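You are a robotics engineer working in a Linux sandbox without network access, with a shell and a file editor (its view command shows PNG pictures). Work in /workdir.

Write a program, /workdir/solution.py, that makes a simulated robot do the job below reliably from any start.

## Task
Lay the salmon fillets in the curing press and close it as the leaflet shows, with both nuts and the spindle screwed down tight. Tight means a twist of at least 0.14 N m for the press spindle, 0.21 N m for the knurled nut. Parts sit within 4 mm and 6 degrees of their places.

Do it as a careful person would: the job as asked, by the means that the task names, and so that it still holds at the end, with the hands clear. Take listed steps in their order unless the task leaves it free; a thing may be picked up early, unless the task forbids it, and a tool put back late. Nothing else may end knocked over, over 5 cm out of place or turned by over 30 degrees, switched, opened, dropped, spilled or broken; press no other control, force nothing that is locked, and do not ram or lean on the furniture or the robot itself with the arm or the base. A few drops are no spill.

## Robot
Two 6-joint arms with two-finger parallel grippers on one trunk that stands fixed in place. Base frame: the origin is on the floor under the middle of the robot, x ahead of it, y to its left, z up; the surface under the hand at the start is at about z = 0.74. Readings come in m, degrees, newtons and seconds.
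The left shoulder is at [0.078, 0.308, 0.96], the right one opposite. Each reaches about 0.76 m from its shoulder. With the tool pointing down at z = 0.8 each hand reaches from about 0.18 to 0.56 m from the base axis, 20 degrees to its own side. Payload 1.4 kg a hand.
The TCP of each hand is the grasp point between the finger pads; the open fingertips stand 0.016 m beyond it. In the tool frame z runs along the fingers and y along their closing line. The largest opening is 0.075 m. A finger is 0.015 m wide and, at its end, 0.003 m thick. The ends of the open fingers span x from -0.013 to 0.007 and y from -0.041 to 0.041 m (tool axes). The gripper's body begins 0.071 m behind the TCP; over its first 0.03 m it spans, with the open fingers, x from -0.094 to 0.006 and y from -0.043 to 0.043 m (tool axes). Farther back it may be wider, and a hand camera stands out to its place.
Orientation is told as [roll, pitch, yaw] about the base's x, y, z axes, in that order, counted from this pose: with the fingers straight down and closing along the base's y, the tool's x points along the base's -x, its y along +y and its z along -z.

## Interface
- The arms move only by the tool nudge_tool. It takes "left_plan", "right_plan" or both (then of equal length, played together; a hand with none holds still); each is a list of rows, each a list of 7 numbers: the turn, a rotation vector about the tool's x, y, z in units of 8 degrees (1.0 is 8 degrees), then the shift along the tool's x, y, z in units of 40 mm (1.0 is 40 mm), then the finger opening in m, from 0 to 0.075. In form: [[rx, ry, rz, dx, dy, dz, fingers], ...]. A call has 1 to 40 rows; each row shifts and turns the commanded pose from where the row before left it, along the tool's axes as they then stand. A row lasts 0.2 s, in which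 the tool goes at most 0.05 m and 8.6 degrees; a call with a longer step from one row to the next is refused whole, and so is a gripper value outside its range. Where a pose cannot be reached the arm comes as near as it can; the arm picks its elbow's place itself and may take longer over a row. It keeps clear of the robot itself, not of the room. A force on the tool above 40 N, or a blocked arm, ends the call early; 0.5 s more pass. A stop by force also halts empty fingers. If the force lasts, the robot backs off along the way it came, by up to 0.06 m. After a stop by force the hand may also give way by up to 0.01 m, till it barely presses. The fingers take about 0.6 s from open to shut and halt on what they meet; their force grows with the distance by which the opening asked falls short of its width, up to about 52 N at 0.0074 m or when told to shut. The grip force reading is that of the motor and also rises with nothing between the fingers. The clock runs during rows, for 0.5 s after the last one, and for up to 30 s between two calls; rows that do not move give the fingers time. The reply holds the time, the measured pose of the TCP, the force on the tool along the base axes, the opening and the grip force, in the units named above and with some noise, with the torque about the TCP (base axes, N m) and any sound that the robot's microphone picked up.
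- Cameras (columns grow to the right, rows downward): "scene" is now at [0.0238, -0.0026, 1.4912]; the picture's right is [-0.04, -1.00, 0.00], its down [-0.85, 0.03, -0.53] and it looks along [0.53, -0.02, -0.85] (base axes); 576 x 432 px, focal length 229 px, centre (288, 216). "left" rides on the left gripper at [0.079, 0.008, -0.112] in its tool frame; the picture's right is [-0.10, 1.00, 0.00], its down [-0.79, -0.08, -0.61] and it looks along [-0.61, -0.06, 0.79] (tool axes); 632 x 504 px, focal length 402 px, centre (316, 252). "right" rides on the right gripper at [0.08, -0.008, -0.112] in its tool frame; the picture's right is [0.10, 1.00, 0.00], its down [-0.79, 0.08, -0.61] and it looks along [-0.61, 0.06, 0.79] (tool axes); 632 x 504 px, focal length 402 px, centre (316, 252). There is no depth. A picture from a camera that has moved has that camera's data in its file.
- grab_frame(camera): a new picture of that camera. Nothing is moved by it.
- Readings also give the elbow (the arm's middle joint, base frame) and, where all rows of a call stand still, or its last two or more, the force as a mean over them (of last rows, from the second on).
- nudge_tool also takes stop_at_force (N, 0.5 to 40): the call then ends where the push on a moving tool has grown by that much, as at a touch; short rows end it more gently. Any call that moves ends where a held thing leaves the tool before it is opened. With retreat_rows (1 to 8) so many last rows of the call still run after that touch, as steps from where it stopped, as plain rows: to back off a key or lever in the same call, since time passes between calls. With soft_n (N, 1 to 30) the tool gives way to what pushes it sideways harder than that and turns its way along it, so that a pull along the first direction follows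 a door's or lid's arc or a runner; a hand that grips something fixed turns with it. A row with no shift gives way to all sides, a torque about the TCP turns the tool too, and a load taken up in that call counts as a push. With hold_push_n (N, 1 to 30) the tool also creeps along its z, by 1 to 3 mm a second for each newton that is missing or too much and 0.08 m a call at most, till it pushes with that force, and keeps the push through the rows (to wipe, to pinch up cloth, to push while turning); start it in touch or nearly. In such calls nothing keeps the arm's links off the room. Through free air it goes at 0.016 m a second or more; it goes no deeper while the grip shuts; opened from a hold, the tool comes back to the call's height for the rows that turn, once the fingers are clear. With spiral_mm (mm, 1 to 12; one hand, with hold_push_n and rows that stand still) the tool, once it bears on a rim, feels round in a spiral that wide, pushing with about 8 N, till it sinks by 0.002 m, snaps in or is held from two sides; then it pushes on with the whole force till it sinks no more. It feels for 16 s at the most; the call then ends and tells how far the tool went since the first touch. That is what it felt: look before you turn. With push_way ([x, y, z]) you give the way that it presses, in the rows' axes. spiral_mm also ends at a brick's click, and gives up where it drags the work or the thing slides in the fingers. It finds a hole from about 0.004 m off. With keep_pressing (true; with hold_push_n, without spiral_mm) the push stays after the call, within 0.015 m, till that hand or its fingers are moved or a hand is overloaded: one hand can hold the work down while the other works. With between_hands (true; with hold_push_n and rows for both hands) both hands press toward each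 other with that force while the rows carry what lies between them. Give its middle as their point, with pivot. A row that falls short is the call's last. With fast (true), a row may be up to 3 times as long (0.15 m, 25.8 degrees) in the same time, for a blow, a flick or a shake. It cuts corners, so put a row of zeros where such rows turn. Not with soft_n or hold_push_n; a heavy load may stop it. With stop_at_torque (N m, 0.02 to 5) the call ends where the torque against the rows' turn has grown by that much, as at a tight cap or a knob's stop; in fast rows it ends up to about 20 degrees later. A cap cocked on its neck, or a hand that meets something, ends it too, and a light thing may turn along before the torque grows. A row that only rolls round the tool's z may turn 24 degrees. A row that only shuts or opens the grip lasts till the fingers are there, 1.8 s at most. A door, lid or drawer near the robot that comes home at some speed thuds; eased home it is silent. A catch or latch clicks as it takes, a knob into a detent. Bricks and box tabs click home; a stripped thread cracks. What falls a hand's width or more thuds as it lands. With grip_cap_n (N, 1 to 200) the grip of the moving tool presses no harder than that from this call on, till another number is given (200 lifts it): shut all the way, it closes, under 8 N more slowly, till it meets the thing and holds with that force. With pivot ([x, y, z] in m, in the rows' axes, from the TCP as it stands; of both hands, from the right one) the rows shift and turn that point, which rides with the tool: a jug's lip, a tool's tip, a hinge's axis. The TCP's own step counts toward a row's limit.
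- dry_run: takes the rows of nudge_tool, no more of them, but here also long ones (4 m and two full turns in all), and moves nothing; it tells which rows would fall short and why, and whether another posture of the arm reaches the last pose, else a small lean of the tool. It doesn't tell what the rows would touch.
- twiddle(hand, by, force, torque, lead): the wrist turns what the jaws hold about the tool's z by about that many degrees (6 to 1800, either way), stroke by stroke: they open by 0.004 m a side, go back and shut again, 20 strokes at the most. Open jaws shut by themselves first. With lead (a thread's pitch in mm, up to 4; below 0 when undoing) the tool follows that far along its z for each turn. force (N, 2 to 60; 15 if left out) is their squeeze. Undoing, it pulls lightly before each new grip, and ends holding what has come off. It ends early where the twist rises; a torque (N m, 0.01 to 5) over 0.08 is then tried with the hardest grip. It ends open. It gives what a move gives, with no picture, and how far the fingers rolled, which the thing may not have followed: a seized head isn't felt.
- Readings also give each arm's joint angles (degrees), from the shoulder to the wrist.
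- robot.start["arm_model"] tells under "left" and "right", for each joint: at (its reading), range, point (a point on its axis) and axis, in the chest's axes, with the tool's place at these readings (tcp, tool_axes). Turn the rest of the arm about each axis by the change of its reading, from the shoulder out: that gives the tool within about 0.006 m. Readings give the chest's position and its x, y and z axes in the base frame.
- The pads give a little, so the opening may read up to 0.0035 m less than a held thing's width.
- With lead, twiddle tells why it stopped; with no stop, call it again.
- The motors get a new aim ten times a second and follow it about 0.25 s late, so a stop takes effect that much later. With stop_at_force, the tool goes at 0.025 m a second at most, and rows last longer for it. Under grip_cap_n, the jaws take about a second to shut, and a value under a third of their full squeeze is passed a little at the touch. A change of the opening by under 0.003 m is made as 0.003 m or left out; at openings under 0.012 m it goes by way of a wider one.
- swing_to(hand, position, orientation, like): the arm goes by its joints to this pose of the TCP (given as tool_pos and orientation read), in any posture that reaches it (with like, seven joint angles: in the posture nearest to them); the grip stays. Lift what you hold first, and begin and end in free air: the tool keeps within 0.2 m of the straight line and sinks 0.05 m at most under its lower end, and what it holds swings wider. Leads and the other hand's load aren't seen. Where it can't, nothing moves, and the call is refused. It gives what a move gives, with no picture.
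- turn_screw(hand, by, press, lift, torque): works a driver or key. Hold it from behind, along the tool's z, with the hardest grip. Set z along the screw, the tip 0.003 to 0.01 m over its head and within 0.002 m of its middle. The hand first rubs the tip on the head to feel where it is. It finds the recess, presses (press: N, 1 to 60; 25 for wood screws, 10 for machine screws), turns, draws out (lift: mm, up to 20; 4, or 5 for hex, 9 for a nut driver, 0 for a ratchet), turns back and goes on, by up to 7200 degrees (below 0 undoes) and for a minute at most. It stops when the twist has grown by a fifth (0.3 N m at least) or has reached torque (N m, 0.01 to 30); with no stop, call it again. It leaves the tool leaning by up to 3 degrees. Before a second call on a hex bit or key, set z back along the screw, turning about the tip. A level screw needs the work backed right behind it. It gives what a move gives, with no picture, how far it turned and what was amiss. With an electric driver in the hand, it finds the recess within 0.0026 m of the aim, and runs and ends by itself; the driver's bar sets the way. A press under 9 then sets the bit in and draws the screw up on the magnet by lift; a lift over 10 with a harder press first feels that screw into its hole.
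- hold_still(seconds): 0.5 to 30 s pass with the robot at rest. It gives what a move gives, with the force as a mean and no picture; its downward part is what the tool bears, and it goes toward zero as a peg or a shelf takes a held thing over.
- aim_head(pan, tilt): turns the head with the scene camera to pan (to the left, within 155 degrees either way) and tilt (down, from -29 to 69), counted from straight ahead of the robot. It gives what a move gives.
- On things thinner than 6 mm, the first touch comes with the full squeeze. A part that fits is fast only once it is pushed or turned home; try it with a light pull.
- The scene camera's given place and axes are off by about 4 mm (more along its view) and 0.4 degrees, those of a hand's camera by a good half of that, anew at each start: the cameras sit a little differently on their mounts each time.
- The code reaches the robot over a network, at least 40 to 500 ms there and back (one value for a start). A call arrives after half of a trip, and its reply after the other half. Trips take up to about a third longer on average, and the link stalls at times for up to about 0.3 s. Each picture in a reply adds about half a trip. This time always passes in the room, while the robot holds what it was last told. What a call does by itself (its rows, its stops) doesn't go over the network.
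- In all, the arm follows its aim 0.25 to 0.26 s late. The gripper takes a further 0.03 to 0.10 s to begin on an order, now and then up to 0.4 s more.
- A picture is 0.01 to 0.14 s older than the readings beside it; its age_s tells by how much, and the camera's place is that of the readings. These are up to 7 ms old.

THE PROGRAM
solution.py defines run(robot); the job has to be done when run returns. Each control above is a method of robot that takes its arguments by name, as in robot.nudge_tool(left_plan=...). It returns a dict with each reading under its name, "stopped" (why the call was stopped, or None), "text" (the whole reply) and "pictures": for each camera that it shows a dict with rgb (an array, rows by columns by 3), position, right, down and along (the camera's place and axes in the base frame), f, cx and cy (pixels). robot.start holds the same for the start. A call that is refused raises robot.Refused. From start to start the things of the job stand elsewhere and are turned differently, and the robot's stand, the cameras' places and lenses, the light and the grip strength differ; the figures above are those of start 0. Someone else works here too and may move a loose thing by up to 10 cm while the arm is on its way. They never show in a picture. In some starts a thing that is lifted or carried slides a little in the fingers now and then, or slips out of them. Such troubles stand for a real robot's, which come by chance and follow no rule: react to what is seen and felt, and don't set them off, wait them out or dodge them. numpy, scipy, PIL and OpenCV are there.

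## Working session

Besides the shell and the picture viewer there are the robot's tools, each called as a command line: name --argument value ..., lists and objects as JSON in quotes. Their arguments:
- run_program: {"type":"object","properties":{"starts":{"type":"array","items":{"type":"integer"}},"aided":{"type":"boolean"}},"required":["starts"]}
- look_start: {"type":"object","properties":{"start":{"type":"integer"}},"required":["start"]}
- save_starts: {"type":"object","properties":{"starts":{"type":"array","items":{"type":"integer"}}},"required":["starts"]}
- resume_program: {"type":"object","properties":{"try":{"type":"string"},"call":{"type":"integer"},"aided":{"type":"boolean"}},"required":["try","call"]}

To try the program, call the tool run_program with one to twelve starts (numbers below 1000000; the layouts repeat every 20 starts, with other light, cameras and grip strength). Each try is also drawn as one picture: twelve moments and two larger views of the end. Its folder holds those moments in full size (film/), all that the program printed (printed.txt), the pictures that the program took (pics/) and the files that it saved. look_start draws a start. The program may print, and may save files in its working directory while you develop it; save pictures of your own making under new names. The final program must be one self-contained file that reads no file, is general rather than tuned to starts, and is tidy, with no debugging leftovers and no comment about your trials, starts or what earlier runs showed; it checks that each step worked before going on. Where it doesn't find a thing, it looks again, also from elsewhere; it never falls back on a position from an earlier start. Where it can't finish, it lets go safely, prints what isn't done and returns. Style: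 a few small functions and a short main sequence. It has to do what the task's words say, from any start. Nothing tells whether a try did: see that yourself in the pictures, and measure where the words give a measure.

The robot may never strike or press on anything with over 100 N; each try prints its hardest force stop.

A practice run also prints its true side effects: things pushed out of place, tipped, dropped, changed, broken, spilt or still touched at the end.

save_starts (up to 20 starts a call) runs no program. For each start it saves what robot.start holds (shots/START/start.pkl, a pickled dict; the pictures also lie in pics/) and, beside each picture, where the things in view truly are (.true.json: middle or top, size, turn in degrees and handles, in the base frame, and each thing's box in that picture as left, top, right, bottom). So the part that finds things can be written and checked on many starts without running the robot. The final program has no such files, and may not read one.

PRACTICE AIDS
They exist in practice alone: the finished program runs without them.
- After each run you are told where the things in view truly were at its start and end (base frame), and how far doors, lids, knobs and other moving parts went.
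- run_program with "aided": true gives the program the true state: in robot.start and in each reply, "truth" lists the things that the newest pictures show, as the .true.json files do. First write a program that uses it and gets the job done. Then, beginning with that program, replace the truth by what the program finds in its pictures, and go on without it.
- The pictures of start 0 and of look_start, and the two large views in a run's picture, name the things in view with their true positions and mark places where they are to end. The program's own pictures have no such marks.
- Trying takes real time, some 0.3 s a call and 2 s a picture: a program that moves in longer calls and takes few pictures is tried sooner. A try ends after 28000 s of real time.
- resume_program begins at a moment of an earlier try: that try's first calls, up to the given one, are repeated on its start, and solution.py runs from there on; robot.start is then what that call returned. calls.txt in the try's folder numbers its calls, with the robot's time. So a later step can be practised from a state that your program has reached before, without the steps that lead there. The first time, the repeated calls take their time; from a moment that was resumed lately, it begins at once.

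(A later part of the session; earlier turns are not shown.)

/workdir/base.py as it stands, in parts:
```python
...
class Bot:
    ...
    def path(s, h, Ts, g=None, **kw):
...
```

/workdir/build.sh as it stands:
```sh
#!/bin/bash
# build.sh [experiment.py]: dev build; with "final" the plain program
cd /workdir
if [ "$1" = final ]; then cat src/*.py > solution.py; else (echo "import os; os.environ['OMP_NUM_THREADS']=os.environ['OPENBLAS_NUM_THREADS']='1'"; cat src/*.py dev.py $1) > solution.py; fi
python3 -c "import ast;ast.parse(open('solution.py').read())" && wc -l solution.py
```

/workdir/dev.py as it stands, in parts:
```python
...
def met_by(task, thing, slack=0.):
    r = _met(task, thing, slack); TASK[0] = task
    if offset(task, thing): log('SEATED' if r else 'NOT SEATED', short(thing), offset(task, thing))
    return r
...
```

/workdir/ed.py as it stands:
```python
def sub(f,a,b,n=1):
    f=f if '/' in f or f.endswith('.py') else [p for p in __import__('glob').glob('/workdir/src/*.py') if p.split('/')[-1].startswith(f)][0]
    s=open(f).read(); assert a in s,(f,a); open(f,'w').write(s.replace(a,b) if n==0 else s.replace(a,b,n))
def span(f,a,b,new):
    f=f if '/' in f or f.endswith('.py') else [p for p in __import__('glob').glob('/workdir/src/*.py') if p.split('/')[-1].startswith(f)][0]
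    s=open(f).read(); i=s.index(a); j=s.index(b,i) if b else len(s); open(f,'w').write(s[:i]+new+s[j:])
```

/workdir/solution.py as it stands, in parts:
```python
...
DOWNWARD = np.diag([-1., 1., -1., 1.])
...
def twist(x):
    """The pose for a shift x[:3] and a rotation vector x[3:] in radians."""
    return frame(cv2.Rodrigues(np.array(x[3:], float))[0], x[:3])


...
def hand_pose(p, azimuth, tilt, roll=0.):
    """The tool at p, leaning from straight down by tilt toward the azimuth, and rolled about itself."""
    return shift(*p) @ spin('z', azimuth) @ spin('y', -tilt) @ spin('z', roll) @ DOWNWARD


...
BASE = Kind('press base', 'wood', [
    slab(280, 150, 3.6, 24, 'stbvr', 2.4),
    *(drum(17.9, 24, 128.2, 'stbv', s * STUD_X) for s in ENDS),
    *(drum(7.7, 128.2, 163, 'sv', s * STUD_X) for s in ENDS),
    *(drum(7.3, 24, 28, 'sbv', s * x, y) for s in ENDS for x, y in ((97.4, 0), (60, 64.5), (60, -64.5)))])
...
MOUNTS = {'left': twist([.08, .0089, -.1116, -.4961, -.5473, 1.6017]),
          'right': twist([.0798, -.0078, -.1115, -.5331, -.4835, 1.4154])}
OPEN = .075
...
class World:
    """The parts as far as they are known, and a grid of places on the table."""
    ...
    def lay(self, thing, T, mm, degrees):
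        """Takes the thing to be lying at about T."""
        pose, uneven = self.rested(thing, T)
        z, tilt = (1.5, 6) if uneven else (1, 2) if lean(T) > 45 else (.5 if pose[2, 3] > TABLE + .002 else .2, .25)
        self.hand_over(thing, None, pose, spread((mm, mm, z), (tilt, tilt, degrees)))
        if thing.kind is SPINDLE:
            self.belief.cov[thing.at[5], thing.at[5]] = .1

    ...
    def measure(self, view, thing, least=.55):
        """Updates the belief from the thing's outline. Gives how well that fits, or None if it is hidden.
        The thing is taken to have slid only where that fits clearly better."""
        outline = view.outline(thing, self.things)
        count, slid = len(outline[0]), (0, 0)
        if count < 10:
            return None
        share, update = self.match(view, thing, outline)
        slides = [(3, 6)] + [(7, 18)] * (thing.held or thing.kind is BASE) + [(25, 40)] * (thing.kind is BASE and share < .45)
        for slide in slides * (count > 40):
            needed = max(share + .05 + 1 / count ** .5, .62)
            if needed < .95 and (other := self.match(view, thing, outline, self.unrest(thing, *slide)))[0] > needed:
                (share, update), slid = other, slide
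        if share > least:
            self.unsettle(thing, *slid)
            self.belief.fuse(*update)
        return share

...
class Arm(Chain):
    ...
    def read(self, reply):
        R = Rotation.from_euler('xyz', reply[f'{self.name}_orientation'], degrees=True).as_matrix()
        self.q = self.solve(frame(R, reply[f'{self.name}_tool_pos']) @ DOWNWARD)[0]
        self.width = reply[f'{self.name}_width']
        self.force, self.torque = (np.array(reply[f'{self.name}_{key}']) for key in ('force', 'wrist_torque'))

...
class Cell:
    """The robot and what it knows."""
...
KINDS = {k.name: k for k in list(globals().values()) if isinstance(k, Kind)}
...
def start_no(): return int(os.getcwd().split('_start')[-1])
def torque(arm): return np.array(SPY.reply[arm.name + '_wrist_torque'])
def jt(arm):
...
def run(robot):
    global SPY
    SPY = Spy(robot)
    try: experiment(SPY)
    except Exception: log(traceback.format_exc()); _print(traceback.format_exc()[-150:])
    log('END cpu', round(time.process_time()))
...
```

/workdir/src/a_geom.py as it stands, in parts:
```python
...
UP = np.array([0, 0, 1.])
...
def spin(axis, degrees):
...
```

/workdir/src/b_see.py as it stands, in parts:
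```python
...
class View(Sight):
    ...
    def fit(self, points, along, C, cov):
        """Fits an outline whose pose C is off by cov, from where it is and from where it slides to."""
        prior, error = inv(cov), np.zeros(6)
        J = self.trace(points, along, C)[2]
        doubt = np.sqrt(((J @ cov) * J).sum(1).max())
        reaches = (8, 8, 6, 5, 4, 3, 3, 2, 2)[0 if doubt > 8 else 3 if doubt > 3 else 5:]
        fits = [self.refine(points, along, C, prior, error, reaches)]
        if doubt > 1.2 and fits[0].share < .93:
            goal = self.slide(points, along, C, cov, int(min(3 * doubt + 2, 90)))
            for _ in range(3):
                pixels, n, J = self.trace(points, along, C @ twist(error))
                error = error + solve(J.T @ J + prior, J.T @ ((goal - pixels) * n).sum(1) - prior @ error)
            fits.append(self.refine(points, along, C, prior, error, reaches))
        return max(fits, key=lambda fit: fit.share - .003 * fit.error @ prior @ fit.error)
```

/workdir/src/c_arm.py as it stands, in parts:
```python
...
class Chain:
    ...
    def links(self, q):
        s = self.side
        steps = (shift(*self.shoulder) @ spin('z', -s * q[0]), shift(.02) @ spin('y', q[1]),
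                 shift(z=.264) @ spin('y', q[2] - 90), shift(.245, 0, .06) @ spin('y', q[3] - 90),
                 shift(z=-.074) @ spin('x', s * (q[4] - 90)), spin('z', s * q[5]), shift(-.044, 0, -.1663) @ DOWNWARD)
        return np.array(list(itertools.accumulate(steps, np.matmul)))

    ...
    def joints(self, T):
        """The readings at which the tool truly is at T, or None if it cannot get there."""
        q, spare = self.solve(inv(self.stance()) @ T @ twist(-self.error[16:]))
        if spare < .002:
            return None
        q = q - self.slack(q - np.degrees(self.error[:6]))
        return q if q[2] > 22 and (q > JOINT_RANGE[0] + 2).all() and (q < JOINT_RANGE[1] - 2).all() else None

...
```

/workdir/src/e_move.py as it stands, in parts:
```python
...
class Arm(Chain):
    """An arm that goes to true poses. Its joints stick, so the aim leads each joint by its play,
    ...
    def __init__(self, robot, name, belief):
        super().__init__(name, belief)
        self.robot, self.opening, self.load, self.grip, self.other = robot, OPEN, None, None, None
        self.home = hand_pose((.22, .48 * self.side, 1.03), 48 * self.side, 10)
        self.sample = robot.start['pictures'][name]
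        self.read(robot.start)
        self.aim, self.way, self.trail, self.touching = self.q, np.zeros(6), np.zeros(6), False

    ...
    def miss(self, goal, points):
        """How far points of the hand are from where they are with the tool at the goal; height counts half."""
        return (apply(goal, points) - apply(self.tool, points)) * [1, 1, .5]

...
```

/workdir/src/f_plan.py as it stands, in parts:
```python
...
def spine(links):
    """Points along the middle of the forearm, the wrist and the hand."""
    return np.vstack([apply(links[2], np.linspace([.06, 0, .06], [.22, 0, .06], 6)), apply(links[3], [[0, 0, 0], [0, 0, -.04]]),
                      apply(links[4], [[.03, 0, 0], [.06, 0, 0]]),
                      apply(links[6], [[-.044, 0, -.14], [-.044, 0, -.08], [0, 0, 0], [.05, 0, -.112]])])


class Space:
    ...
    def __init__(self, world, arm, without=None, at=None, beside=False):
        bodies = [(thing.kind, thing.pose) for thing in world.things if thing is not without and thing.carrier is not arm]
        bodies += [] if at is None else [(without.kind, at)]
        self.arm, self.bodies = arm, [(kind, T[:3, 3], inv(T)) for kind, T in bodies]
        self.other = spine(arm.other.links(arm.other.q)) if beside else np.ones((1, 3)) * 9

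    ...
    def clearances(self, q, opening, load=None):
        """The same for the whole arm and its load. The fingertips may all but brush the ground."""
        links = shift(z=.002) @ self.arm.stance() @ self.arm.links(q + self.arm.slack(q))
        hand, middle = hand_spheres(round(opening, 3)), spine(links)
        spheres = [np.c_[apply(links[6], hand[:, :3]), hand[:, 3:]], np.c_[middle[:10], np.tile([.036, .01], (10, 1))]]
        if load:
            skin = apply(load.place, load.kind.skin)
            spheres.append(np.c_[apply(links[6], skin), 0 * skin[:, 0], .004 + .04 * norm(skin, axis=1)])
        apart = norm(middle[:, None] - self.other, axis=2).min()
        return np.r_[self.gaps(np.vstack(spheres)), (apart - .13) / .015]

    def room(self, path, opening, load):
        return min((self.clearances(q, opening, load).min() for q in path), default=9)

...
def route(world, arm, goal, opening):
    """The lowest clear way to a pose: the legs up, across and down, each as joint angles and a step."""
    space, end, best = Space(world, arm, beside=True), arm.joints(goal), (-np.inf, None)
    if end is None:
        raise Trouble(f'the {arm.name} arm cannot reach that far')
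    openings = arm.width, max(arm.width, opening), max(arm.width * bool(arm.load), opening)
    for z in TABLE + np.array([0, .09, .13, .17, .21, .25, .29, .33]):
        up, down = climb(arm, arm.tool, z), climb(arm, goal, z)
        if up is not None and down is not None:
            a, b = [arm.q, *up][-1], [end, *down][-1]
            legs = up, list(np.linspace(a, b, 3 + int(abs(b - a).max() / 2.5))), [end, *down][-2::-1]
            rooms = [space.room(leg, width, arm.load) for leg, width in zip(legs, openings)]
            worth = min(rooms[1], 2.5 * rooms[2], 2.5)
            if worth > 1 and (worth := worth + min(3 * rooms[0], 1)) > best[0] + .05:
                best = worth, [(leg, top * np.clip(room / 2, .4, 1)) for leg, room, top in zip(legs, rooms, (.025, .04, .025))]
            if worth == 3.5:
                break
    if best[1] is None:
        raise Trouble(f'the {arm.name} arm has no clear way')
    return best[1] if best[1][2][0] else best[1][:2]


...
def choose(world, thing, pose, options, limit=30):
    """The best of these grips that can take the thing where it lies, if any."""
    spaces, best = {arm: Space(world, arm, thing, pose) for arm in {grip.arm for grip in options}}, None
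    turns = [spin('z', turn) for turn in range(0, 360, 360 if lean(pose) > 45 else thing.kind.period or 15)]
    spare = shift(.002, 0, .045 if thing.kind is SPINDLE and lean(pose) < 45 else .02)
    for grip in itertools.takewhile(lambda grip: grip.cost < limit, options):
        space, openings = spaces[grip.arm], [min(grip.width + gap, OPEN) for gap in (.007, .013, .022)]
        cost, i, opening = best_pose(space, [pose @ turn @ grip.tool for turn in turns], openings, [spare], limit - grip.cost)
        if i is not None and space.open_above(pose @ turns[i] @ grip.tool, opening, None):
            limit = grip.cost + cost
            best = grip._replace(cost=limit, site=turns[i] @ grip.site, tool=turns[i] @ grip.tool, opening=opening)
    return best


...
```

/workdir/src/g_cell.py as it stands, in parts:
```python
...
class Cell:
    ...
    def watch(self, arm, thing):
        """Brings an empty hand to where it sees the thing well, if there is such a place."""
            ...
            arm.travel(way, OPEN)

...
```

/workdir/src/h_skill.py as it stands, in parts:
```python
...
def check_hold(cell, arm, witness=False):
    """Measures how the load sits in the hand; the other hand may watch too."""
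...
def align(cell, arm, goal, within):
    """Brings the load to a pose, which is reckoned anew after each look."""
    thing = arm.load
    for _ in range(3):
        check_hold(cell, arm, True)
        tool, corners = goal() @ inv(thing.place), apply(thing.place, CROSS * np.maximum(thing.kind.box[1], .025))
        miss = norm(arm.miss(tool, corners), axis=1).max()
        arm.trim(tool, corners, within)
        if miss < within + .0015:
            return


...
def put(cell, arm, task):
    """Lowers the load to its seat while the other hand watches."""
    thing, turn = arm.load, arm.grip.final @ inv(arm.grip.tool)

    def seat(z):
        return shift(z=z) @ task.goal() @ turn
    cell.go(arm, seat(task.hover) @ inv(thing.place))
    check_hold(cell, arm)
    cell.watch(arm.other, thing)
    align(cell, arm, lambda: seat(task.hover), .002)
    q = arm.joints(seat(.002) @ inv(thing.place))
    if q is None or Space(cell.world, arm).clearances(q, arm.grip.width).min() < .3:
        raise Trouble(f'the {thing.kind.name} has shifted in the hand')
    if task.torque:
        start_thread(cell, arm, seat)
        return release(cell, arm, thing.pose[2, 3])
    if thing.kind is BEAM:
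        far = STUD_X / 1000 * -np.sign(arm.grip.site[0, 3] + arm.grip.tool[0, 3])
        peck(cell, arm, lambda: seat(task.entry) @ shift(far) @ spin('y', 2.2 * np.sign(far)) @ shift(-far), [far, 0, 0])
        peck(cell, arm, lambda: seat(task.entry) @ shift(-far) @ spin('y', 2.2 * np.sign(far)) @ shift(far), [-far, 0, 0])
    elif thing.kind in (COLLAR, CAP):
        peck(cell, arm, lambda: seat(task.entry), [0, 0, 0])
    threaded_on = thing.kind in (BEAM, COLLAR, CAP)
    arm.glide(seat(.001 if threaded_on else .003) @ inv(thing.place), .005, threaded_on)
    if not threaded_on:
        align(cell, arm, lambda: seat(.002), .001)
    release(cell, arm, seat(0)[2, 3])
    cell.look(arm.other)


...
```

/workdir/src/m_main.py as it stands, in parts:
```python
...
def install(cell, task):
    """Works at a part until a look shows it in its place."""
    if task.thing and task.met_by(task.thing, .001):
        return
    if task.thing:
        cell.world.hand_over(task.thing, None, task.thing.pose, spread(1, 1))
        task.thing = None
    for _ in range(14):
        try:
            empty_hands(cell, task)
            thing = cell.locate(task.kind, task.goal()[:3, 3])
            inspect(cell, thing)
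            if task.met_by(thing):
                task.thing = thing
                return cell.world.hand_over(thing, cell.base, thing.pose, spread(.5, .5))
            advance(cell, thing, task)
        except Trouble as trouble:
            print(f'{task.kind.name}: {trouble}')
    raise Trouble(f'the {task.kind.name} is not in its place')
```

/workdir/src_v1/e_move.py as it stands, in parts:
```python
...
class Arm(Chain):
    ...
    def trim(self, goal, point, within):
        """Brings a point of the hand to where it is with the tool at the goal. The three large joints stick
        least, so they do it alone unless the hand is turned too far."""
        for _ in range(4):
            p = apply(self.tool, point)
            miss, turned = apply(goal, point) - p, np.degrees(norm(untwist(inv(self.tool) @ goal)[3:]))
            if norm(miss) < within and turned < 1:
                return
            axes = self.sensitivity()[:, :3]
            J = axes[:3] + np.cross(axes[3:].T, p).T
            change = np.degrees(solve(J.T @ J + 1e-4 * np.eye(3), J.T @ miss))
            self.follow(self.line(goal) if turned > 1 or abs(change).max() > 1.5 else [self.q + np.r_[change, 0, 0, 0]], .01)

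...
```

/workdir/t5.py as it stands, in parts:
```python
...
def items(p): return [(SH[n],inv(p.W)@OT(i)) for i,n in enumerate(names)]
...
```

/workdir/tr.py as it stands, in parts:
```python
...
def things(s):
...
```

run_program --starts '[3,4,7,8,10,11]' --aided true

```text
start 3: the program ran to its end; ended at 28 s after 10 calls; force stops 0; side effects: none; picture: runs/021_start3/film.png
truly, at the start (base frame, m): press base middle [0.517, 0.053, 0.822], turned -79.0 degrees; curing dish middle [0.435, 0.352, 0.758], turned -92.0 degrees; drain rack middle [0.568, 0.343, 0.769], turned -90.0 degrees; salmon fillet middle [0.743, -0.125, 0.753], turned 132.0 degrees; lemon slice middle [0.458, -0.331, 0.753], turned 6.0 degrees; cucumber slice middle [0.469, -0.446, 0.745], turned -91.0 degrees; salmon fillet middle [0.403, -0.2, 0.761], turned 73.0 degrees; lemon slice middle [0.384, -0.429, 0.745], turned 82.0 degrees; cucumber slice middle [0.553, -0.355, 0.745], turned -49.0 degrees; juniper sachet middle [0.353, 0.006, 0.749], turned -57.0 degrees; press plate middle [0.579, -0.201, 0.753], turned -87.0 degrees; thrust cap middle [0.766, -0.368, 0.748], turned 156.0 degrees; press beam middle [0.652, 0.04, 0.75], turned -90.0 degrees; collar middle [0.664, 0.408, 0.744], turned -109.0 degrees; collar middle [0.666, 0.223, 0.744], turned -115.0 degrees; press spindle middle [0.615, -0.434, 0.756], turned 0.0 degrees
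truly, at the end (base frame, m): press base middle [0.517, 0.053, 0.822], turned -79.0 degrees; curing dish middle [0.435, 0.352, 0.758], turned -92.0 degrees; drain rack middle [0.568, 0.343, 0.769], turned -90.0 degrees; salmon fillet middle [0.743, -0.125, 0.753], turned 132.0 degrees; lemon slice middle [0.458, -0.331, 0.753], turned 6.0 degrees; cucumber slice middle [0.469, -0.446, 0.745], turned -91.0 degrees; salmon fillet middle [0.403, -0.2, 0.761], turned 73.0 degrees; lemon slice middle [0.384, -0.429, 0.745], turned 82.0 degrees; cucumber slice middle [0.553, -0.355, 0.745], turned -49.0 degrees; juniper sachet middle [0.353, 0.006, 0.749], turned -57.0 degrees; press plate middle [0.579, -0.201, 0.753], turned -87.0 degrees; thrust cap middle [0.766, -0.368, 0.748], turned 156.0 degrees; press beam middle [0.652, 0.04, 0.75], turned -90.0 degrees; collar middle [0.664, 0.408, 0.744], turned -109.0 degrees; collar middle [0.666, 0.223, 0.744], turned -115.0 degrees; press spindle middle [0.615, -0.434, 0.756], turned 0.0 degrees
                                 ~~~~~~~~~~~^~~~~~~~~~~~~~~~~~~~~~~~~~~~~~~~~~~~~~
TypeError: can't multiply sequence by non-int of type 'numpy.bool'

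start 4: the program ran to its end; ended at 27 s after 10 calls; force stops 0; side effects: none; picture: runs/021_start4/film.png
truly, at the start (base frame, m): press base middle [0.488, 0.037, 0.822], turned -91.0 degrees; curing dish middle [0.37, 0.308, 0.758], turned -92.0 degrees; drain rack middle [0.5, 0.312, 0.769], turned -90.0 degrees; salmon fillet middle [0.354, -0.168, 0.761], turned -83.0 degrees; lemon slice middle [0.424, -0.321, 0.753], turned 94.0 degrees; cucumber slice middle [0.31, -0.453, 0.745], turned 149.0 degrees; salmon fillet middle [0.367, -0.242, 0.761], turned -77.0 degrees; lemon slice middle [0.31, -0.372, 0.749], turned -46.0 degrees; cucumber slice middle [0.518, -0.433, 0.745], turned 21.0 degrees; juniper sachet middle [0.315, 0.044, 0.749], turned 113.0 degrees; press plate middle [0.522, -0.215, 0.753], turned -90.0 degrees; thrust cap middle [0.709, -0.184, 0.748], turned 73.0 degrees; press beam middle [0.602, 0.04, 0.75], turned -90.0 degrees; collar middle [0.596, 0.408, 0.744], turned 97.0 degrees; collar middle [0.611, 0.234, 0.744], turned -105.0 degrees; press spindle middle [0.719, -0.285, 0.756], turned 68.0 degrees
truly, at the end (base frame, m): press base middle [0.488, 0.037, 0.822], turned -91.0 degrees; curing dish middle [0.37, 0.308, 0.758], turned -92.0 degrees; drain rack middle [0.5, 0.312, 0.769], turned -90.0 degrees; salmon fillet middle [0.354, -0.168, 0.761], turned -83.0 degrees; lemon slice middle [0.424, -0.321, 0.753], turned 94.0 degrees; cucumber slice middle [0.31, -0.453, 0.745], turned 149.0 degrees; salmon fillet middle [0.367, -0.242, 0.761], turned -77.0 degrees; lemon slice middle [0.31, -0.372, 0.749], turned -46.0 degrees; cucumber slice middle [0.518, -0.433, 0.745], turned 21.0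 degrees; juniper sachet middle [0.315, 0.044, 0.749], turned 113.0 degrees; press plate middle [0.522, -0.215, 0.753], turned -90.0 degrees; thrust cap middle [0.709, -0.184, 0.748], turned 73.0 degrees; press beam middle [0.602, 0.04, 0.75], turned -90.0 degrees; collar middle [0.596, 0.408, 0.744], turned 97.0 degrees; collar middle [0.611, 0.234, 0.744], turned -105.0 degrees; press spindle middle [0.719, -0.285, 0.756], turned 68.0 degrees
                                 ~~~~~~~~~~~^~~~~~~~~~~~~~~~~~~~~~~~~~~~~~~~~~~~~~
TypeError: can't multiply sequence by non-int of type 'numpy.bool'

start 7: the program ran to its end; ended at 28 s after 10 calls; force stops 0; side effects: none; picture: runs/021_start7/film.png
truly, at the start (base frame, m): press base middle [0.462, 0.049, 0.822], turned -92.0 degrees; curing dish middle [0.358, 0.343, 0.758], turned 79.0 degrees; drain rack middle [0.512, 0.314, 0.769], turned -91.0 degrees; salmon fillet middle [0.359, -0.162, 0.761], turned -91.0 degrees; lemon slice middle [0.312, -0.434, 0.745], turned -110.0 degrees; cucumber slice middle [0.356, -0.365, 0.753], turned 101.0 degrees; salmon fillet middle [0.375, -0.295, 0.761], turned -94.0 degrees; lemon slice middle [0.473, -0.377, 0.745], turned 99.0 degrees; cucumber slice middle [0.427, -0.45, 0.745], turned 114.0 degrees; juniper sachet middle [0.338, 0.056, 0.749], turned 18.0 degrees; press plate middle [0.517, -0.221, 0.753], turned -93.0 degrees; thrust cap middle [0.653, -0.135, 0.748], turned 98.0 degrees; press beam middle [0.691, -0.015, 0.75], turned -158.0 degrees; press spindle middle [0.668, -0.251, 0.756], turned -129.0 degrees; knurled nut middle [0.334, 0.138, 0.748], turned 96.0 degrees; knurled nut middle [0.333, -0.065, 0.748], turned -122.0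 degrees
truly, at the end (base frame, m): press base middle [0.462, 0.049, 0.822], turned -92.0 degrees; curing dish middle [0.358, 0.343, 0.758], turned 79.0 degrees; drain rack middle [0.512, 0.314, 0.769], turned -91.0 degrees; salmon fillet middle [0.359, -0.162, 0.761], turned -91.0 degrees; lemon slice middle [0.312, -0.434, 0.745], turned -110.0 degrees; cucumber slice middle [0.356, -0.365, 0.753], turned 101.0 degrees; salmon fillet middle [0.375, -0.295, 0.761], turned -94.0 degrees; lemon slice middle [0.473, -0.377, 0.745], turned 99.0 degrees; cucumber slice middle [0.427, -0.45, 0.745], turned 114.0 degrees; juniper sachet middle [0.338, 0.056, 0.749], turned 18.0 degrees; press plate middle [0.517, -0.221, 0.753], turned -93.0 degrees; thrust cap middle [0.653, -0.135, 0.748], turned 98.0 degrees; press beam middle [0.691, -0.015, 0.75], turned -158.0 degrees; collar middle [0.507, 0.48, 0.744], turned -174.0 degrees; collar middle [0.582, 0.451, 0.744], turned -48.0 degrees; press spindle middle [0.668, -0.251, 0.756], turned -129.0 degrees
                                 ~~~~~~~~~~~^~~~~~~~~~~~~~~~~~~~~~~~~~~~~~~~~~~~~~
TypeError: can't multiply sequence by non-int of type 'numpy.bool'

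start 8: the program ran to its end; ended at 26 s after 10 calls; force stops 0; side effects: none; picture: runs/021_start8/film.png
truly, at the start (base frame, m): press base middle [0.513, 0.095, 0.822], turned -87.0 degrees; curing dish middle [0.416, 0.36, 0.758], turned -93.0 degrees; drain rack middle [0.565, 0.36, 0.769], turned -94.0 degrees; salmon fillet middle [0.44, -0.097, 0.761], turned 101.0 degrees; cucumber slice middle [0.387, -0.395, 0.745], turned 90.0 degrees; salmon fillet middle [0.365, -0.228, 0.761], turned -32.0 degrees; lemon slice middle [0.472, -0.345, 0.751], turned 124.0 degrees; cucumber slice middle [0.745, -0.196, 0.745], turned 124.0 degrees; juniper sachet middle [0.368, 0.117, 0.749], turned -168.0 degrees; press plate middle [0.568, -0.152, 0.753], turned -91.0 degrees; press beam middle [0.653, 0.106, 0.75], turned -92.0 degrees; collar middle [0.447, 0.508, 0.744], turned 60.0 degrees; collar middle [0.662, 0.36, 0.744], turned -90.0 degrees; press spindle middle [0.675, -0.106, 0.756], turned 89.0 degrees; knurled nut middle [0.351, 0.213, 0.748], turned -81.0 degrees; knurled nut middle [0.391, -0.024, 0.748], turned -48.0 degrees
truly, at the end (base frame, m): press base middle [0.513, 0.095, 0.822], turned -87.0 degrees; curing dish middle [0.416, 0.36, 0.758], turned -93.0 degrees; drain rack middle [0.565, 0.36, 0.769], turned -94.0 degrees; salmon fillet middle [0.44, -0.097, 0.761], turned 101.0 degrees; lemon slice middle [0.549, -0.3, 0.745], turned 12.0 degrees; cucumber slice middle [0.387, -0.395, 0.745], turned 90.0 degrees; salmon fillet middle [0.365, -0.228, 0.761], turned -32.0 degrees; lemon slice middle [0.472, -0.345, 0.751], turned 124.0 degrees; cucumber slice middle [0.745, -0.196, 0.745], turned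 124.0 degrees; juniper sachet middle [0.368, 0.117, 0.749], turned -168.0 degrees; press plate middle [0.568, -0.152, 0.753], turned -91.0 degrees; thrust cap middle [0.747, -0.278, 0.748], turned 124.0 degrees; press beam middle [0.653, 0.106, 0.75], turned -92.0 degrees; collar middle [0.447, 0.508, 0.744], turned 60.0 degrees; collar middle [0.662, 0.36, 0.744], turned -90.0 degrees; press spindle middle [0.675, -0.106, 0.756], turned 89.0 degrees
                                 ~~~~~~~~~~~^~~~~~~~~~~~~~~~~~~~~~~~~~~~~~~~~~~~~~
TypeError: can't multiply sequence by non-int of type 'numpy.bool'

start 10: the program ran to its end; ended at 27 s after 10 calls; force stops 0; side effects: none; picture: runs/021_start10/film.png
truly, at the start (base frame, m): press base middle [0.477, 0.058, 0.822], turned -86.0 degrees; curing dish middle [0.369, 0.365, 0.758], turned -86.0 degrees; drain rack middle [0.517, 0.315, 0.769], turned -90.0 degrees; salmon fillet middle [0.765, -0.238, 0.753], turned -157.0 degrees; lemon slice middle [0.328, -0.166, 0.753], turned 157.0 degrees; cucumber slice middle [0.311, -0.371, 0.753], turned -68.0 degrees; salmon fillet middle [0.362, -0.256, 0.761], turned -64.0 degrees; lemon slice middle [0.348, -0.442, 0.745], turned 91.0 degrees; cucumber slice middle [0.588, -0.438, 0.745], turned -116.0 degrees; juniper sachet middle [0.324, 0.115, 0.749], turned 109.0 degrees; press plate middle [0.509, -0.202, 0.753], turned -94.0 degrees; thrust cap middle [0.474, -0.334, 0.748], turned -60.0 degrees; press beam middle [0.602, 0.04, 0.75], turned -90.0 degrees; collar middle [0.514, 0.444, 0.744], turned -9.0 degrees; collar middle [0.606, 0.267, 0.744], turned 56.0 degrees; press spindle middle [0.462, -0.405, 0.756], turned -76.0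 degrees
truly, at the end (base frame, m): press base middle [0.477, 0.058, 0.822], turned -86.0 degrees; curing dish middle [0.369, 0.365, 0.758], turned -86.0 degrees; drain rack middle [0.517, 0.315, 0.769], turned -90.0 degrees; salmon fillet middle [0.765, -0.238, 0.753], turned -157.0 degrees; lemon slice middle [0.328, -0.166, 0.753], turned 157.0 degrees; cucumber slice middle [0.311, -0.371, 0.753], turned -68.0 degrees; salmon fillet middle [0.362, -0.256, 0.761], turned -64.0 degrees; lemon slice middle [0.348, -0.442, 0.745], turned 91.0 degrees; cucumber slice middle [0.588, -0.438, 0.745], turned -116.0 degrees; juniper sachet middle [0.324, 0.115, 0.749], turned 109.0 degrees; press plate middle [0.509, -0.202, 0.753], turned -94.0 degrees; thrust cap middle [0.474, -0.334, 0.748], turned -60.0 degrees; press beam middle [0.602, 0.04, 0.75], turned -90.0 degrees; collar middle [0.514, 0.444, 0.744], turned -9.0 degrees; collar middle [0.606, 0.267, 0.744], turned 56.0 degrees; press spindle middle [0.462, -0.405, 0.756], turned -76.0 degrees
                                 ~~~~~~~~~~~^~~~~~~~~~~~~~~~~~~~~~~~~~~~~~~~~~~~~~
TypeError: can't multiply sequence by non-int of type 'numpy.bool'

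start 11: the program ran to its end; ended at 27 s after 10 calls; force stops 0; side effects: none; picture: runs/021_start11/film.png
truly, at the start (base frame, m): press base middle [0.464, -0.065, 0.822], turned -88.0 degrees; curing dish middle [0.372, 0.235, 0.758], turned -83.0 degrees; drain rack middle [0.512, 0.184, 0.769], turned -89.0 degrees; salmon fillet middle [0.719, -0.344, 0.753], turned 94.0 degrees; lemon slice middle [0.423, -0.306, 0.753], turned 154.0 degrees; cucumber slice middle [0.652, -0.251, 0.745], turned -23.0 degrees; salmon fillet middle [0.329, -0.318, 0.761], turned -108.0 degrees; lemon slice middle [0.387, -0.536, 0.745], turned 115.0 degrees; cucumber slice middle [0.303, -0.466, 0.751], turned 6.0 degrees; juniper sachet middle [0.319, 0.008, 0.749], turned -42.0 degrees; press plate middle [0.522, -0.315, 0.753], turned -90.0 degrees; press beam middle [0.593, -0.056, 0.75], turned -94.0 degrees; collar middle [0.614, 0.245, 0.744], turned -83.0 degrees; collar middle [0.55, 0.313, 0.744], turned -156.0 degrees; press spindle middle [0.518, -0.523, 0.756], turned 110.0 degrees; knurled nut middle [0.604, 0.122, 0.748], turned -34.0 degrees
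truly, at the end (base frame, m): press base middle [0.464, -0.065, 0.822], turned -88.0 degrees; curing dish middle [0.372, 0.235, 0.758], turned -83.0 degrees; drain rack middle [0.512, 0.184, 0.769], turned -89.0 degrees; salmon fillet middle [0.719, -0.344, 0.753], turned 94.0 degrees; lemon slice middle [0.423, -0.306, 0.753], turned 154.0 degrees; cucumber slice middle [0.652, -0.251, 0.745], turned -23.0 degrees; salmon fillet middle [0.329, -0.318, 0.761], turned -108.0 degrees; lemon slice middle [0.387, -0.536, 0.745], turned 115.0 degrees; cucumber slice middle [0.303, -0.466, 0.751], turned 6.0 degrees; juniper sachet middle [0.319, 0.008, 0.749], turned -42.0 degrees; press plate middle [0.522, -0.315, 0.753], turned -90.0 degrees; thrust cap middle [0.675, -0.492, 0.748], turned -102.0 degrees; press beam middle [0.593, -0.056, 0.75], turned -94.0 degrees; collar middle [0.614, 0.245, 0.744], turned -83.0 degrees; collar middle [0.55, 0.313, 0.744], turned -156.0 degrees; press spindle middle [0.518, -0.523, 0.756], turned 110.0 degrees
                                 ~~~~~~~~~~~^~~~~~~~~~~~~~~~~~~~~~~~~~~~~~~~~~~~~~
TypeError: can't multiply sequence by non-int of type 'numpy.bool'
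```

```bash
cd /workdir && python3 - <<'E'
import sys; sys.path.insert(0,'/workdir')
from ed import *
sub('d_', "[(25, 40)] * (thing.kind is BASE and share < .45)", "[(25, 40)] * bool(thing.kind is BASE and share < .45)")
E
cat > mock.py <<'E'
"""smoke test: solution.py (dev build) on an ideal robot with blind looks"""
import sys, os, pickle, copyreg, numpy as np
os.makedirs('/tmp/mock_start%s' % sys.argv[1], exist_ok=True)
src = open('/workdir/solution.py').read(); exec(compile(src, 'solution.py', 'exec'))
def kind_named(n): return KINDS[n]
R = pickle.load(open('/workdir/surv.pkl', 'rb')); w, V, C, T = R[int(sys.argv[2]) if len(sys.argv) > 2 else 2]
os.chdir('/tmp/mock_start%s' % sys.argv[1]); open('log.txt', 'w')
class Fake:
    Refused = KeyError
    def __init__(s):
        s.T = {n: hand_pose((.22, .48 * k, 1.03), 48 * k, 10) for n, k in (('left', 1), ('right', -1))}; s.w = dict(left=OPEN, right=OPEN); s.t = 0; s.start = s.reply()
    def reply(s):
        r = dict(time=s.t, stopped=None, text='', pictures={n: dict(C[n].sample, position=(s.T[n] @ MOUNTS[n])[:3, 3], right=(s.T[n] @ MOUNTS[n])[:3, 0], down=(s.T[n] @ MOUNTS[n])[:3, 1], along=(s.T[n] @ MOUNTS[n])[:3, 2]) for n in s.T})
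        for n, T in s.T.items():
            r.update({n + '_tool_pos': T[:3, 3], n + '_orientation': Rotation.from_matrix((T @ DOWNWARD)[:3, :3]).as_euler('xyz', degrees=True), n + '_width': s.w[n], n + '_force': [0, 0, 0], n + '_wrist_torque': [0, 0, .3 * (s.t % 100 < 20)]})
        return r
    def nudge_tool(s, **k):
        for n in s.T:
            for row in k.get(n + '_plan', []):
                assert norm(row[:3]) * 8 < 8.6 and norm(row[3:6]) * .04 < .05 and 0 <= row[6] <= .075, row
                s.T[n] = s.T[n] @ twist(np.r_[np.array(row[3:6]) * .04, np.radians(np.array(row[:3]) * 8)]); s.t += .2
                s.w[n] = row[6] or .03
        s.t += .6; return s.reply()
    def grab_frame(s, camera): return s.reply()
    def hold_still(s, seconds): return s.reply()
def survey(cell):
    pool = list(w.things)
    for t in cell.stock:
        o = next((o for o in pool if o.kind is t.kind), None)
        if o: pool.remove(o); cell.world.lay(t, o.place, 1, 1); cell.world.things.append(t)
    cell.world.grid = w.grid; cell.world.rim = cv2.convexHull(np.float32(w.grid[:, :2]))
Cell.survey = survey
World.review = lambda s, view: {t: .9 for t in s.things}
def find(s, view, thing, near=None): s.things += [thing] * (thing not in s.things); return True
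World.find = find
cv2.imwrite = lambda *a: 0
run(Fake())
E
./build.sh x8.py; export OMP_NUM_THREADS=1; (timeout 500 python3 mock.py 3 0 &) ; timeout 500 python3 mock.py 8 0; sleep 10; grep -v "look\|creep\|view\|trim\|shut\|stroke" /tmp/mock_start3/log.txt | cut -c1-200 | tail -42;  grep -v "look\|creep\|view\|trim\|shut\|stroke" /tmp/mock_start8/log.txt | cut -c1-200 | tail -40
```

```text
1884 solution.py
l
  File "solution.py", line 1387, in locate
  File "solution.py", line 1380, in views
  File "solution.py", line 1375, in overview
KeyError: 'scene'

l
  File "solution.py", line 1387, in locate
  File "solution.py", line 1380, in views
  File "solution.py", line 1375, in overview
KeyError: 'scene'

[  1    0.0]    ! hold_still 
[  1    0.0] SNAP survey
[  2    0.0] Traceback (most recent call last):
  File "solution.py", line 1842, in run
  File "solution.py", line 1882, in experiment
  File "solution.py", line 1812, in steps
  File "solution.py", line 1700, in install
  File "solution.py", line 1387, in locate
KeyError: 'scene'

[  2    0.0] END cpu 1
[  1    0.0]    ! hold_still 
[  1    0.0] SNAP survey
[  2    0.0] Traceback (most recent call last):
  File "solution.py", line 1842, in run
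  File "solution.py", line 1883, in experiment
  File "solution.py", line 1812, in steps
  File "solution.py", line 1700, in install
  File "solution.py", line 1387, in locate
KeyError: 'scene'

[  2    0.0] END cpu 1
```

```bash
cd /workdir && sed -i 's/if o.kind is t.kind/if o.kind.name == t.kind.name/' mock.py; export OMP_NUM_THREADS=1; (timeout 500 python3 mock.py 3 0 &) ; timeout 500 python3 mock.py 8 0; sleep 10; grep -v "look\|creep\|view\|trim\|shut\|stroke\|  ! " /tmp/mock_start3/log.txt | cut -c1-160 | tail -32;  grep -v "look\|creep\|view\|trim\|shut\|stroke\|  ! " /tmp/mock_start8/log.txt | cut -c1-160 | tail -30
```

```text
883, in experiment
  File "solution.py", line 1812, in steps
  File "solution.py", line 1708, in install
Trouble: the knurled nut is not in its place

[  1    0.0] SNAP survey
[  3    3.8] TAKE dish [407.3026 309.5695 739.3247] left  cost 0.3 tilt -0 swing 0 open 24 at [ 0.   57.75 24.  ]
[ 56   81.6] SEATED dish [0. 0. 0.] turn 0.0 lean 0.1
[ 57   81.6] SNAP 0 curing dish
[ 57   81.6] SEATED dish [0. 0. 0.] turn 0.0 lean 0.1
[ 61   88.4] TAKE rack [548.5421 304.9386 740.2261] left  cost 1.7 tilt 30 swing 0 open 54 at [84.2  0.  45. ]
[130  192.6] SEATED rack [0.608  1.0076 0.0012] turn 0.1 lean 0.1
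[131  192.6] SNAP 1 drain rack
[131  192.6] SEATED rack [0.608  1.0076 0.0012] turn 0.1 lean 0.1
[134  200.8] TAKE fillet [ 417.0469 -147.2012  747.5545] left  cost 4.3 tilt 45 swing 0 open 70 at [-8.  0. 14.]
[177  271.4] SEATED fillet [ 0. -0.  0.] turn -0.0 lean 0.1
[178  271.4] SNAP 2 salmon fillet
[181  278.8] TAKE fillet [ 425.5994 -276.6745  747.5545] left  cost 4.7 tilt 50 swing 0 open 70 at [ 8. -0. 16.]
[226  351.8] SEATED fillet [ 0. -0.  0.] turn -0.0 lean 0.1
[227  351.8] SNAP 2 salmon fillet
[229  354.0] TAKE sachet [365.4822  20.5481 740.    ] left  cost 3.4 tilt 10 swing 0 open 35 at [0.  0.  9.5]
[299  451.0] NOT SEATED sachet [ 2.5974 -1.3908  0.0032] turn 0.0 lean 0.1
[299  451.0] PULL sachet [478.8729  50.5095 776.2729] left catch [516.0615  49.3026 810.695 ] q [ 28.7976  38.1899 103.7079  -6.8978  90.       0.    ] legs [-7
[318  481.8] TAKE sachet [399.2795  58.5649 763.6427] left  cost 3.3 tilt 10 swing 0 open 44 at [0.  0.  9.5]
[375  564.8] SEATED sachet [-0.  0.  0.] turn -0.0 lean 0.1
[376  564.8] SNAP 2 juniper sachet
[376  564.8] SEATED fillet [ 0. -0.  0.] turn -0.0 lean 0.1
[376  564.8] SEATED fillet [ 0. -0.  0.] turn -0.0 lean 0.1
[376  564.8] SEATED sachet [-0.  0.  0.] turn -0.0 lean 0.1
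[380  575.2] PULL cucumb [ 790.6073 -257.7174  740.    ] right catch [ 804.0388 -256.4134  759.0542] q [   1.0518   95.749    24.0867   -2.1556   65.4731 -102.2
[394  597.2] TAKE cucumb [ 670.8077 -264.6505  740.    ] right  cost 2.0 tilt 38 swing 0 open 54 at [0. 0. 6.]
[435  657.8] PRINT cucumber slice: the cucumber slice has shifted in the hand
[435  657.8] SPOT [423.4754 238.8744 740.    ] 41 6s
[214  278.0] SPOT [386.6906 473.7045 740.    ] 13 5s
[224  298.2] TAKE collar [386.6906 473.7045 740.    ] left  cost 1.3 tilt 10 swing 0 open 41 at [0.   0.   5.25]
[274  368.8] NOT SEATED collar [ 2.7335 -0.7597 -0.0022] turn 0.0 lean 0.1
[274  368.8] TAKE collar [485.9801 169.6386 888.5196] left  cost 1.0 tilt 10 swing 0 open 50 at [0.   0.   5.25]
[320  433.6] SEATED collar [ 0.0976 -0.7359 -0.0011] turn 0.1 lean 0.1
[321  433.6] SNAP 7 collar
[321  433.6] SEATED collar [-0.7996  0.5642  0.0011] turn -0.2 lean 0.1
[321  433.6] SEATED collar [ 0.0976 -0.7359 -0.0011] turn 0.1 lean 0.1
[324  442.0] TAKE nut [354.3294 -61.6751 740.    ] right  cost 0.3 tilt 20 swing -0 open 43 at [ 0.  0. 10.]
[381  514.6] PRINT knurled nut: the left arm has no clear way
[381  514.6] PRINT knurled nut: the left arm has no clear way
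[381  514.6] PRINT knurled nut: the left arm has no clear way
[381  514.6] PRINT knurled nut: the left arm has no clear way
[381  514.6] PRINT knurled nut: the left arm has no clear way
[381  514.6] PRINT knurled nut: the left arm has no clear way
[381  514.6] PRINT knurled nut: the left arm has no clear way
[381  514.6] PRINT knurled nut: the left arm has no clear way
[381  514.6] PRINT knurled nut: the left arm has no clear way
[381  514.6] PRINT knurled nut: the left arm has no clear way
[381  514.6] PRINT knurled nut: the left arm has no clear way
[381  514.6] PRINT knurled nut: the left arm has no clear way
[381  514.6] PRINT knurled nut: the left arm has no clear way
[381  514.6] Traceback (most recent call last):
  File "solution.py", line 1842, in run
  File "solution.py", line 1883, in experiment
  File "solution.py", line 1812, in steps
  File "solution.py", line 1708, in install
Trouble: the knurled nut is not in its place

[381  514.6] END cpu 62
```

```bash
cd /workdir && python3 - <<'E'
import sys; sys.path.insert(0,'/workdir')
from ed import *
sub('f_', "self.other = spine(arm.other.links(arm.other.q)) if beside else np.ones((1, 3)) * 9", "self.other = np.vstack([spine(arm.other.links(q)) for q in (arm.other.q, *arm.other.ahead)]) if beside else 9 * UP")
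sub('f_', "apart = norm(middle[:, None] - self.other, axis=2).min()", "apart = norm(middle[:, None] - self.other, axis=-1).min()")
sub('f_', '''            worth = min(rooms[1], 2.5 * rooms[2], 2.5)
            if worth > 1 and (worth := worth + min(3 * rooms[0], 1)) > best[0] + .05:
''', '''            worth = min(rooms[1], 2.5 * rooms[2], 2.5) + min(3 * rooms[0], 1)
            clear = rooms[1] > min(1, space.room([a], openings[1], arm.load) - .1) and rooms[2] > .4
            if clear and worth > best[0] + .05:
''')
sub('f_', "for gap in (.007, .013, .022)]", "for gap in (.0045, .007, .013, .022)]")
sub('e_', "self.robot, self.opening, self.load, self.grip, self.other = robot, OPEN, None, None, None", "self.robot, self.opening, self.load, self.grip, self.other, self.ahead = robot, OPEN, None, None, None, []")
sub('h_', '''    cell.watch(arm.other, thing)
    align(cell, arm, lambda: seat(task.hover), .002)
''', '''    ahead = [arm.joints(seat(0) @ spin('z', turn) @ inv(thing.place)) for turn in (0, -30, -60)[:3 if task.torque else 1]]
    arm.ahead = [q for q in ahead if q is not None]
    cell.watch(arm.other, thing)
    arm.ahead = []
    align(cell, arm, lambda: seat(task.hover), .002)
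''')
sub('m_', '''    for _ in range(14):
        try:''', '''    for attempt in range(14):
        try:''')
sub('m_', "if task.met_by(thing):", "if task.met_by(thing, min(.0002 * attempt, .001)):")
sub('m_', "task.met_by(task.thing, .001)", "task.met_by(task.thing, .0012)")
sub('mock.py', "Cell.survey = survey", "Cell.survey = survey; Arm.PLAY = Arm.PLAY * 0")
E
./build.sh x8.py; export OMP_NUM_THREADS=1; (timeout 500 python3 mock.py 3 0 &) ; timeout 500 python3 mock.py 8 0; sleep 10; grep  "TAKE\|PRINT\|NOT\|Error\|File\|END" /tmp/mock_start3/log.txt | cut -c1-160 | tail -22;  grep  "TAKE\|PRINT\|NOT\|Error\|File\|END\|SWEEP" /tmp/mock_start8/log.txt | cut -c1-160 | tail -20
```

```text
1888 solution.py
[854 1270.2] TAKE cucumb [503.484   95.3234 802.324 ] left  cost 1.1 tilt 10 swing -0 open 63 at [0. 0. 6.]
[ 63   97.2] TAKE fillet [ 417.0469 -147.2012  747.5545] left  cost 4.5 tilt 45 swing 0 open 70 at [-8.  0. 16.]
[905 1342.6] NOT SEATED cucumb [0.998  2.4319 0.0031] turn 0.0 lean 0.1
[905 1342.6] TAKE cucumb [503.484   95.3234 802.324 ] left  cost 1.1 tilt 10 swing 0 open 63 at [0. 0. 6.]
[ 96  153.0] TAKE fillet [ 425.5994 -276.6745  747.5545] left  cost 4.5 tilt 50 swing 0 open 70 at [ 8. -0. 16.]
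[956 1415.0] NOT SEATED cucumb [0.998  2.4319 0.0031] turn 0.0 lean 0.1
[956 1415.0] TAKE cucumb [503.484   95.3234 802.324 ] left  cost 1.1 tilt 10 swing 0 open 63 at [0. 0. 6.]
[126  199.6] TAKE sachet [365.4822  20.5481 740.    ] left  cost 3.4 tilt 10 swing 0 open 35 at [0.  0.  9.5]
[1007 1487.4] NOT SEATED cucumb [0.998  2.4319 0.0031] turn 0.0 lean 0.1
[1007 1487.4] TAKE cucumb [503.484   95.3234 802.324 ] left  cost 1.1 tilt 10 swing -0 open 63 at [0. 0. 6.]
  File "solution.py", line 1842, in run
  File "solution.py", line 1882, in experiment
  File "solution.py", line 1812, in steps
  File "solution.py", line 1708, in install
[1052 1547.8] END cpu 134
[174  273.6] TAKE cucumb [ 670.8077 -264.6505  740.    ] right  cost 2.0 tilt 38 swing 0 open 54 at [0. 0. 6.]
[201  313.0] TAKE lemon [ 600.4781 -441.9499  740.    ] right  cost 1.6 tilt 20 swing 0 open 55 at [0. 0. 6.]
[230  350.4] TAKE lemon [ 345.8145 -442.5036  740.    ] right  cost 1.8 tilt 30 swing 0 open 55 at [0. 0. 6.]
[259  391.6] TAKE cucumb [ 474.8654 -421.7856  740.    ] right  cost 1.4 tilt 10 swing 0 open 54 at [0. 0. 6.]
[288  431.2] TAKE plate [ 588.2603 -185.0632  740.2139] right  cost 0.6 tilt 20 swing 0 open 40 at [ 0.  0. 18.]
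[317  470.6] TAKE cap [ 545.8971 -303.4957  740.    ] right  cost 0.9 tilt 20 swing 0 open 50 at [0. 0. 8.]
[344  502.4] END cpu 91
[ 16   24.4] TAKE beam [624.9345  17.5795 740.0397] left  cost 3.5 tilt 38 swing 0 open 51 at [50. -0. 11.]
[ 55   71.8] TAKE collar [646.5848 296.3267 740.    ] left  cost 1.7 tilt 30 swing 0 open 41 at [0.   0.   5.25]
[ 86  112.8] TAKE collar [551.1751 464.4225 740.    ] left  cost 1.4 tilt 20 swing 0 open 41 at [0.   0.   5.25]
[117  158.2] TAKE nut [354.3294 -61.6751 740.    ] right  cost 0.3 tilt 20 swing -0 open 43 at [ 0.  0. 10.]
[152  209.6] TAKE nut [360.1846 140.5928 740.    ] left  cost 0.2 tilt 10 swing 0 open 43 at [ 0.  0. 10.]
[186  254.0] SWEEP right 20 -140 tilt 150.0
[754 1523.6] SWEEP left 0 -210 tilt 169.99999999999997
[2009 5039.8] END cpu 94
```

```bash
cd /workdir && python3 - <<'E'
import sys; sys.path.insert(0,'/workdir')
from ed import *
sub('h_', '''    for _ in range(3):
        check_hold(cell, arm, True)''', '''    for _ in range(4):
        check_hold(cell, arm, True)''')
sub('h_', '''        if miss < within + .0015:
''', '''        if miss < within + .0015 and norm(arm.miss(tool, corners).mean(0)) < 1.5 * within:
''')
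E
./build.sh x8.py; cat > t26.py <<'E'
import t11
from lib import *
w,V,C,T=t11.survey(2)
E
python3 t26.py
```

```text
1888 solution.py
2 6 [0.596 1.048] MISS gauge [ -1. -10.   1.] med 1.3 
    10 gauge [ 4. -7. -3.] med 0.8  BAD 0spin0.5 8spin0.6 9spin0.5
```

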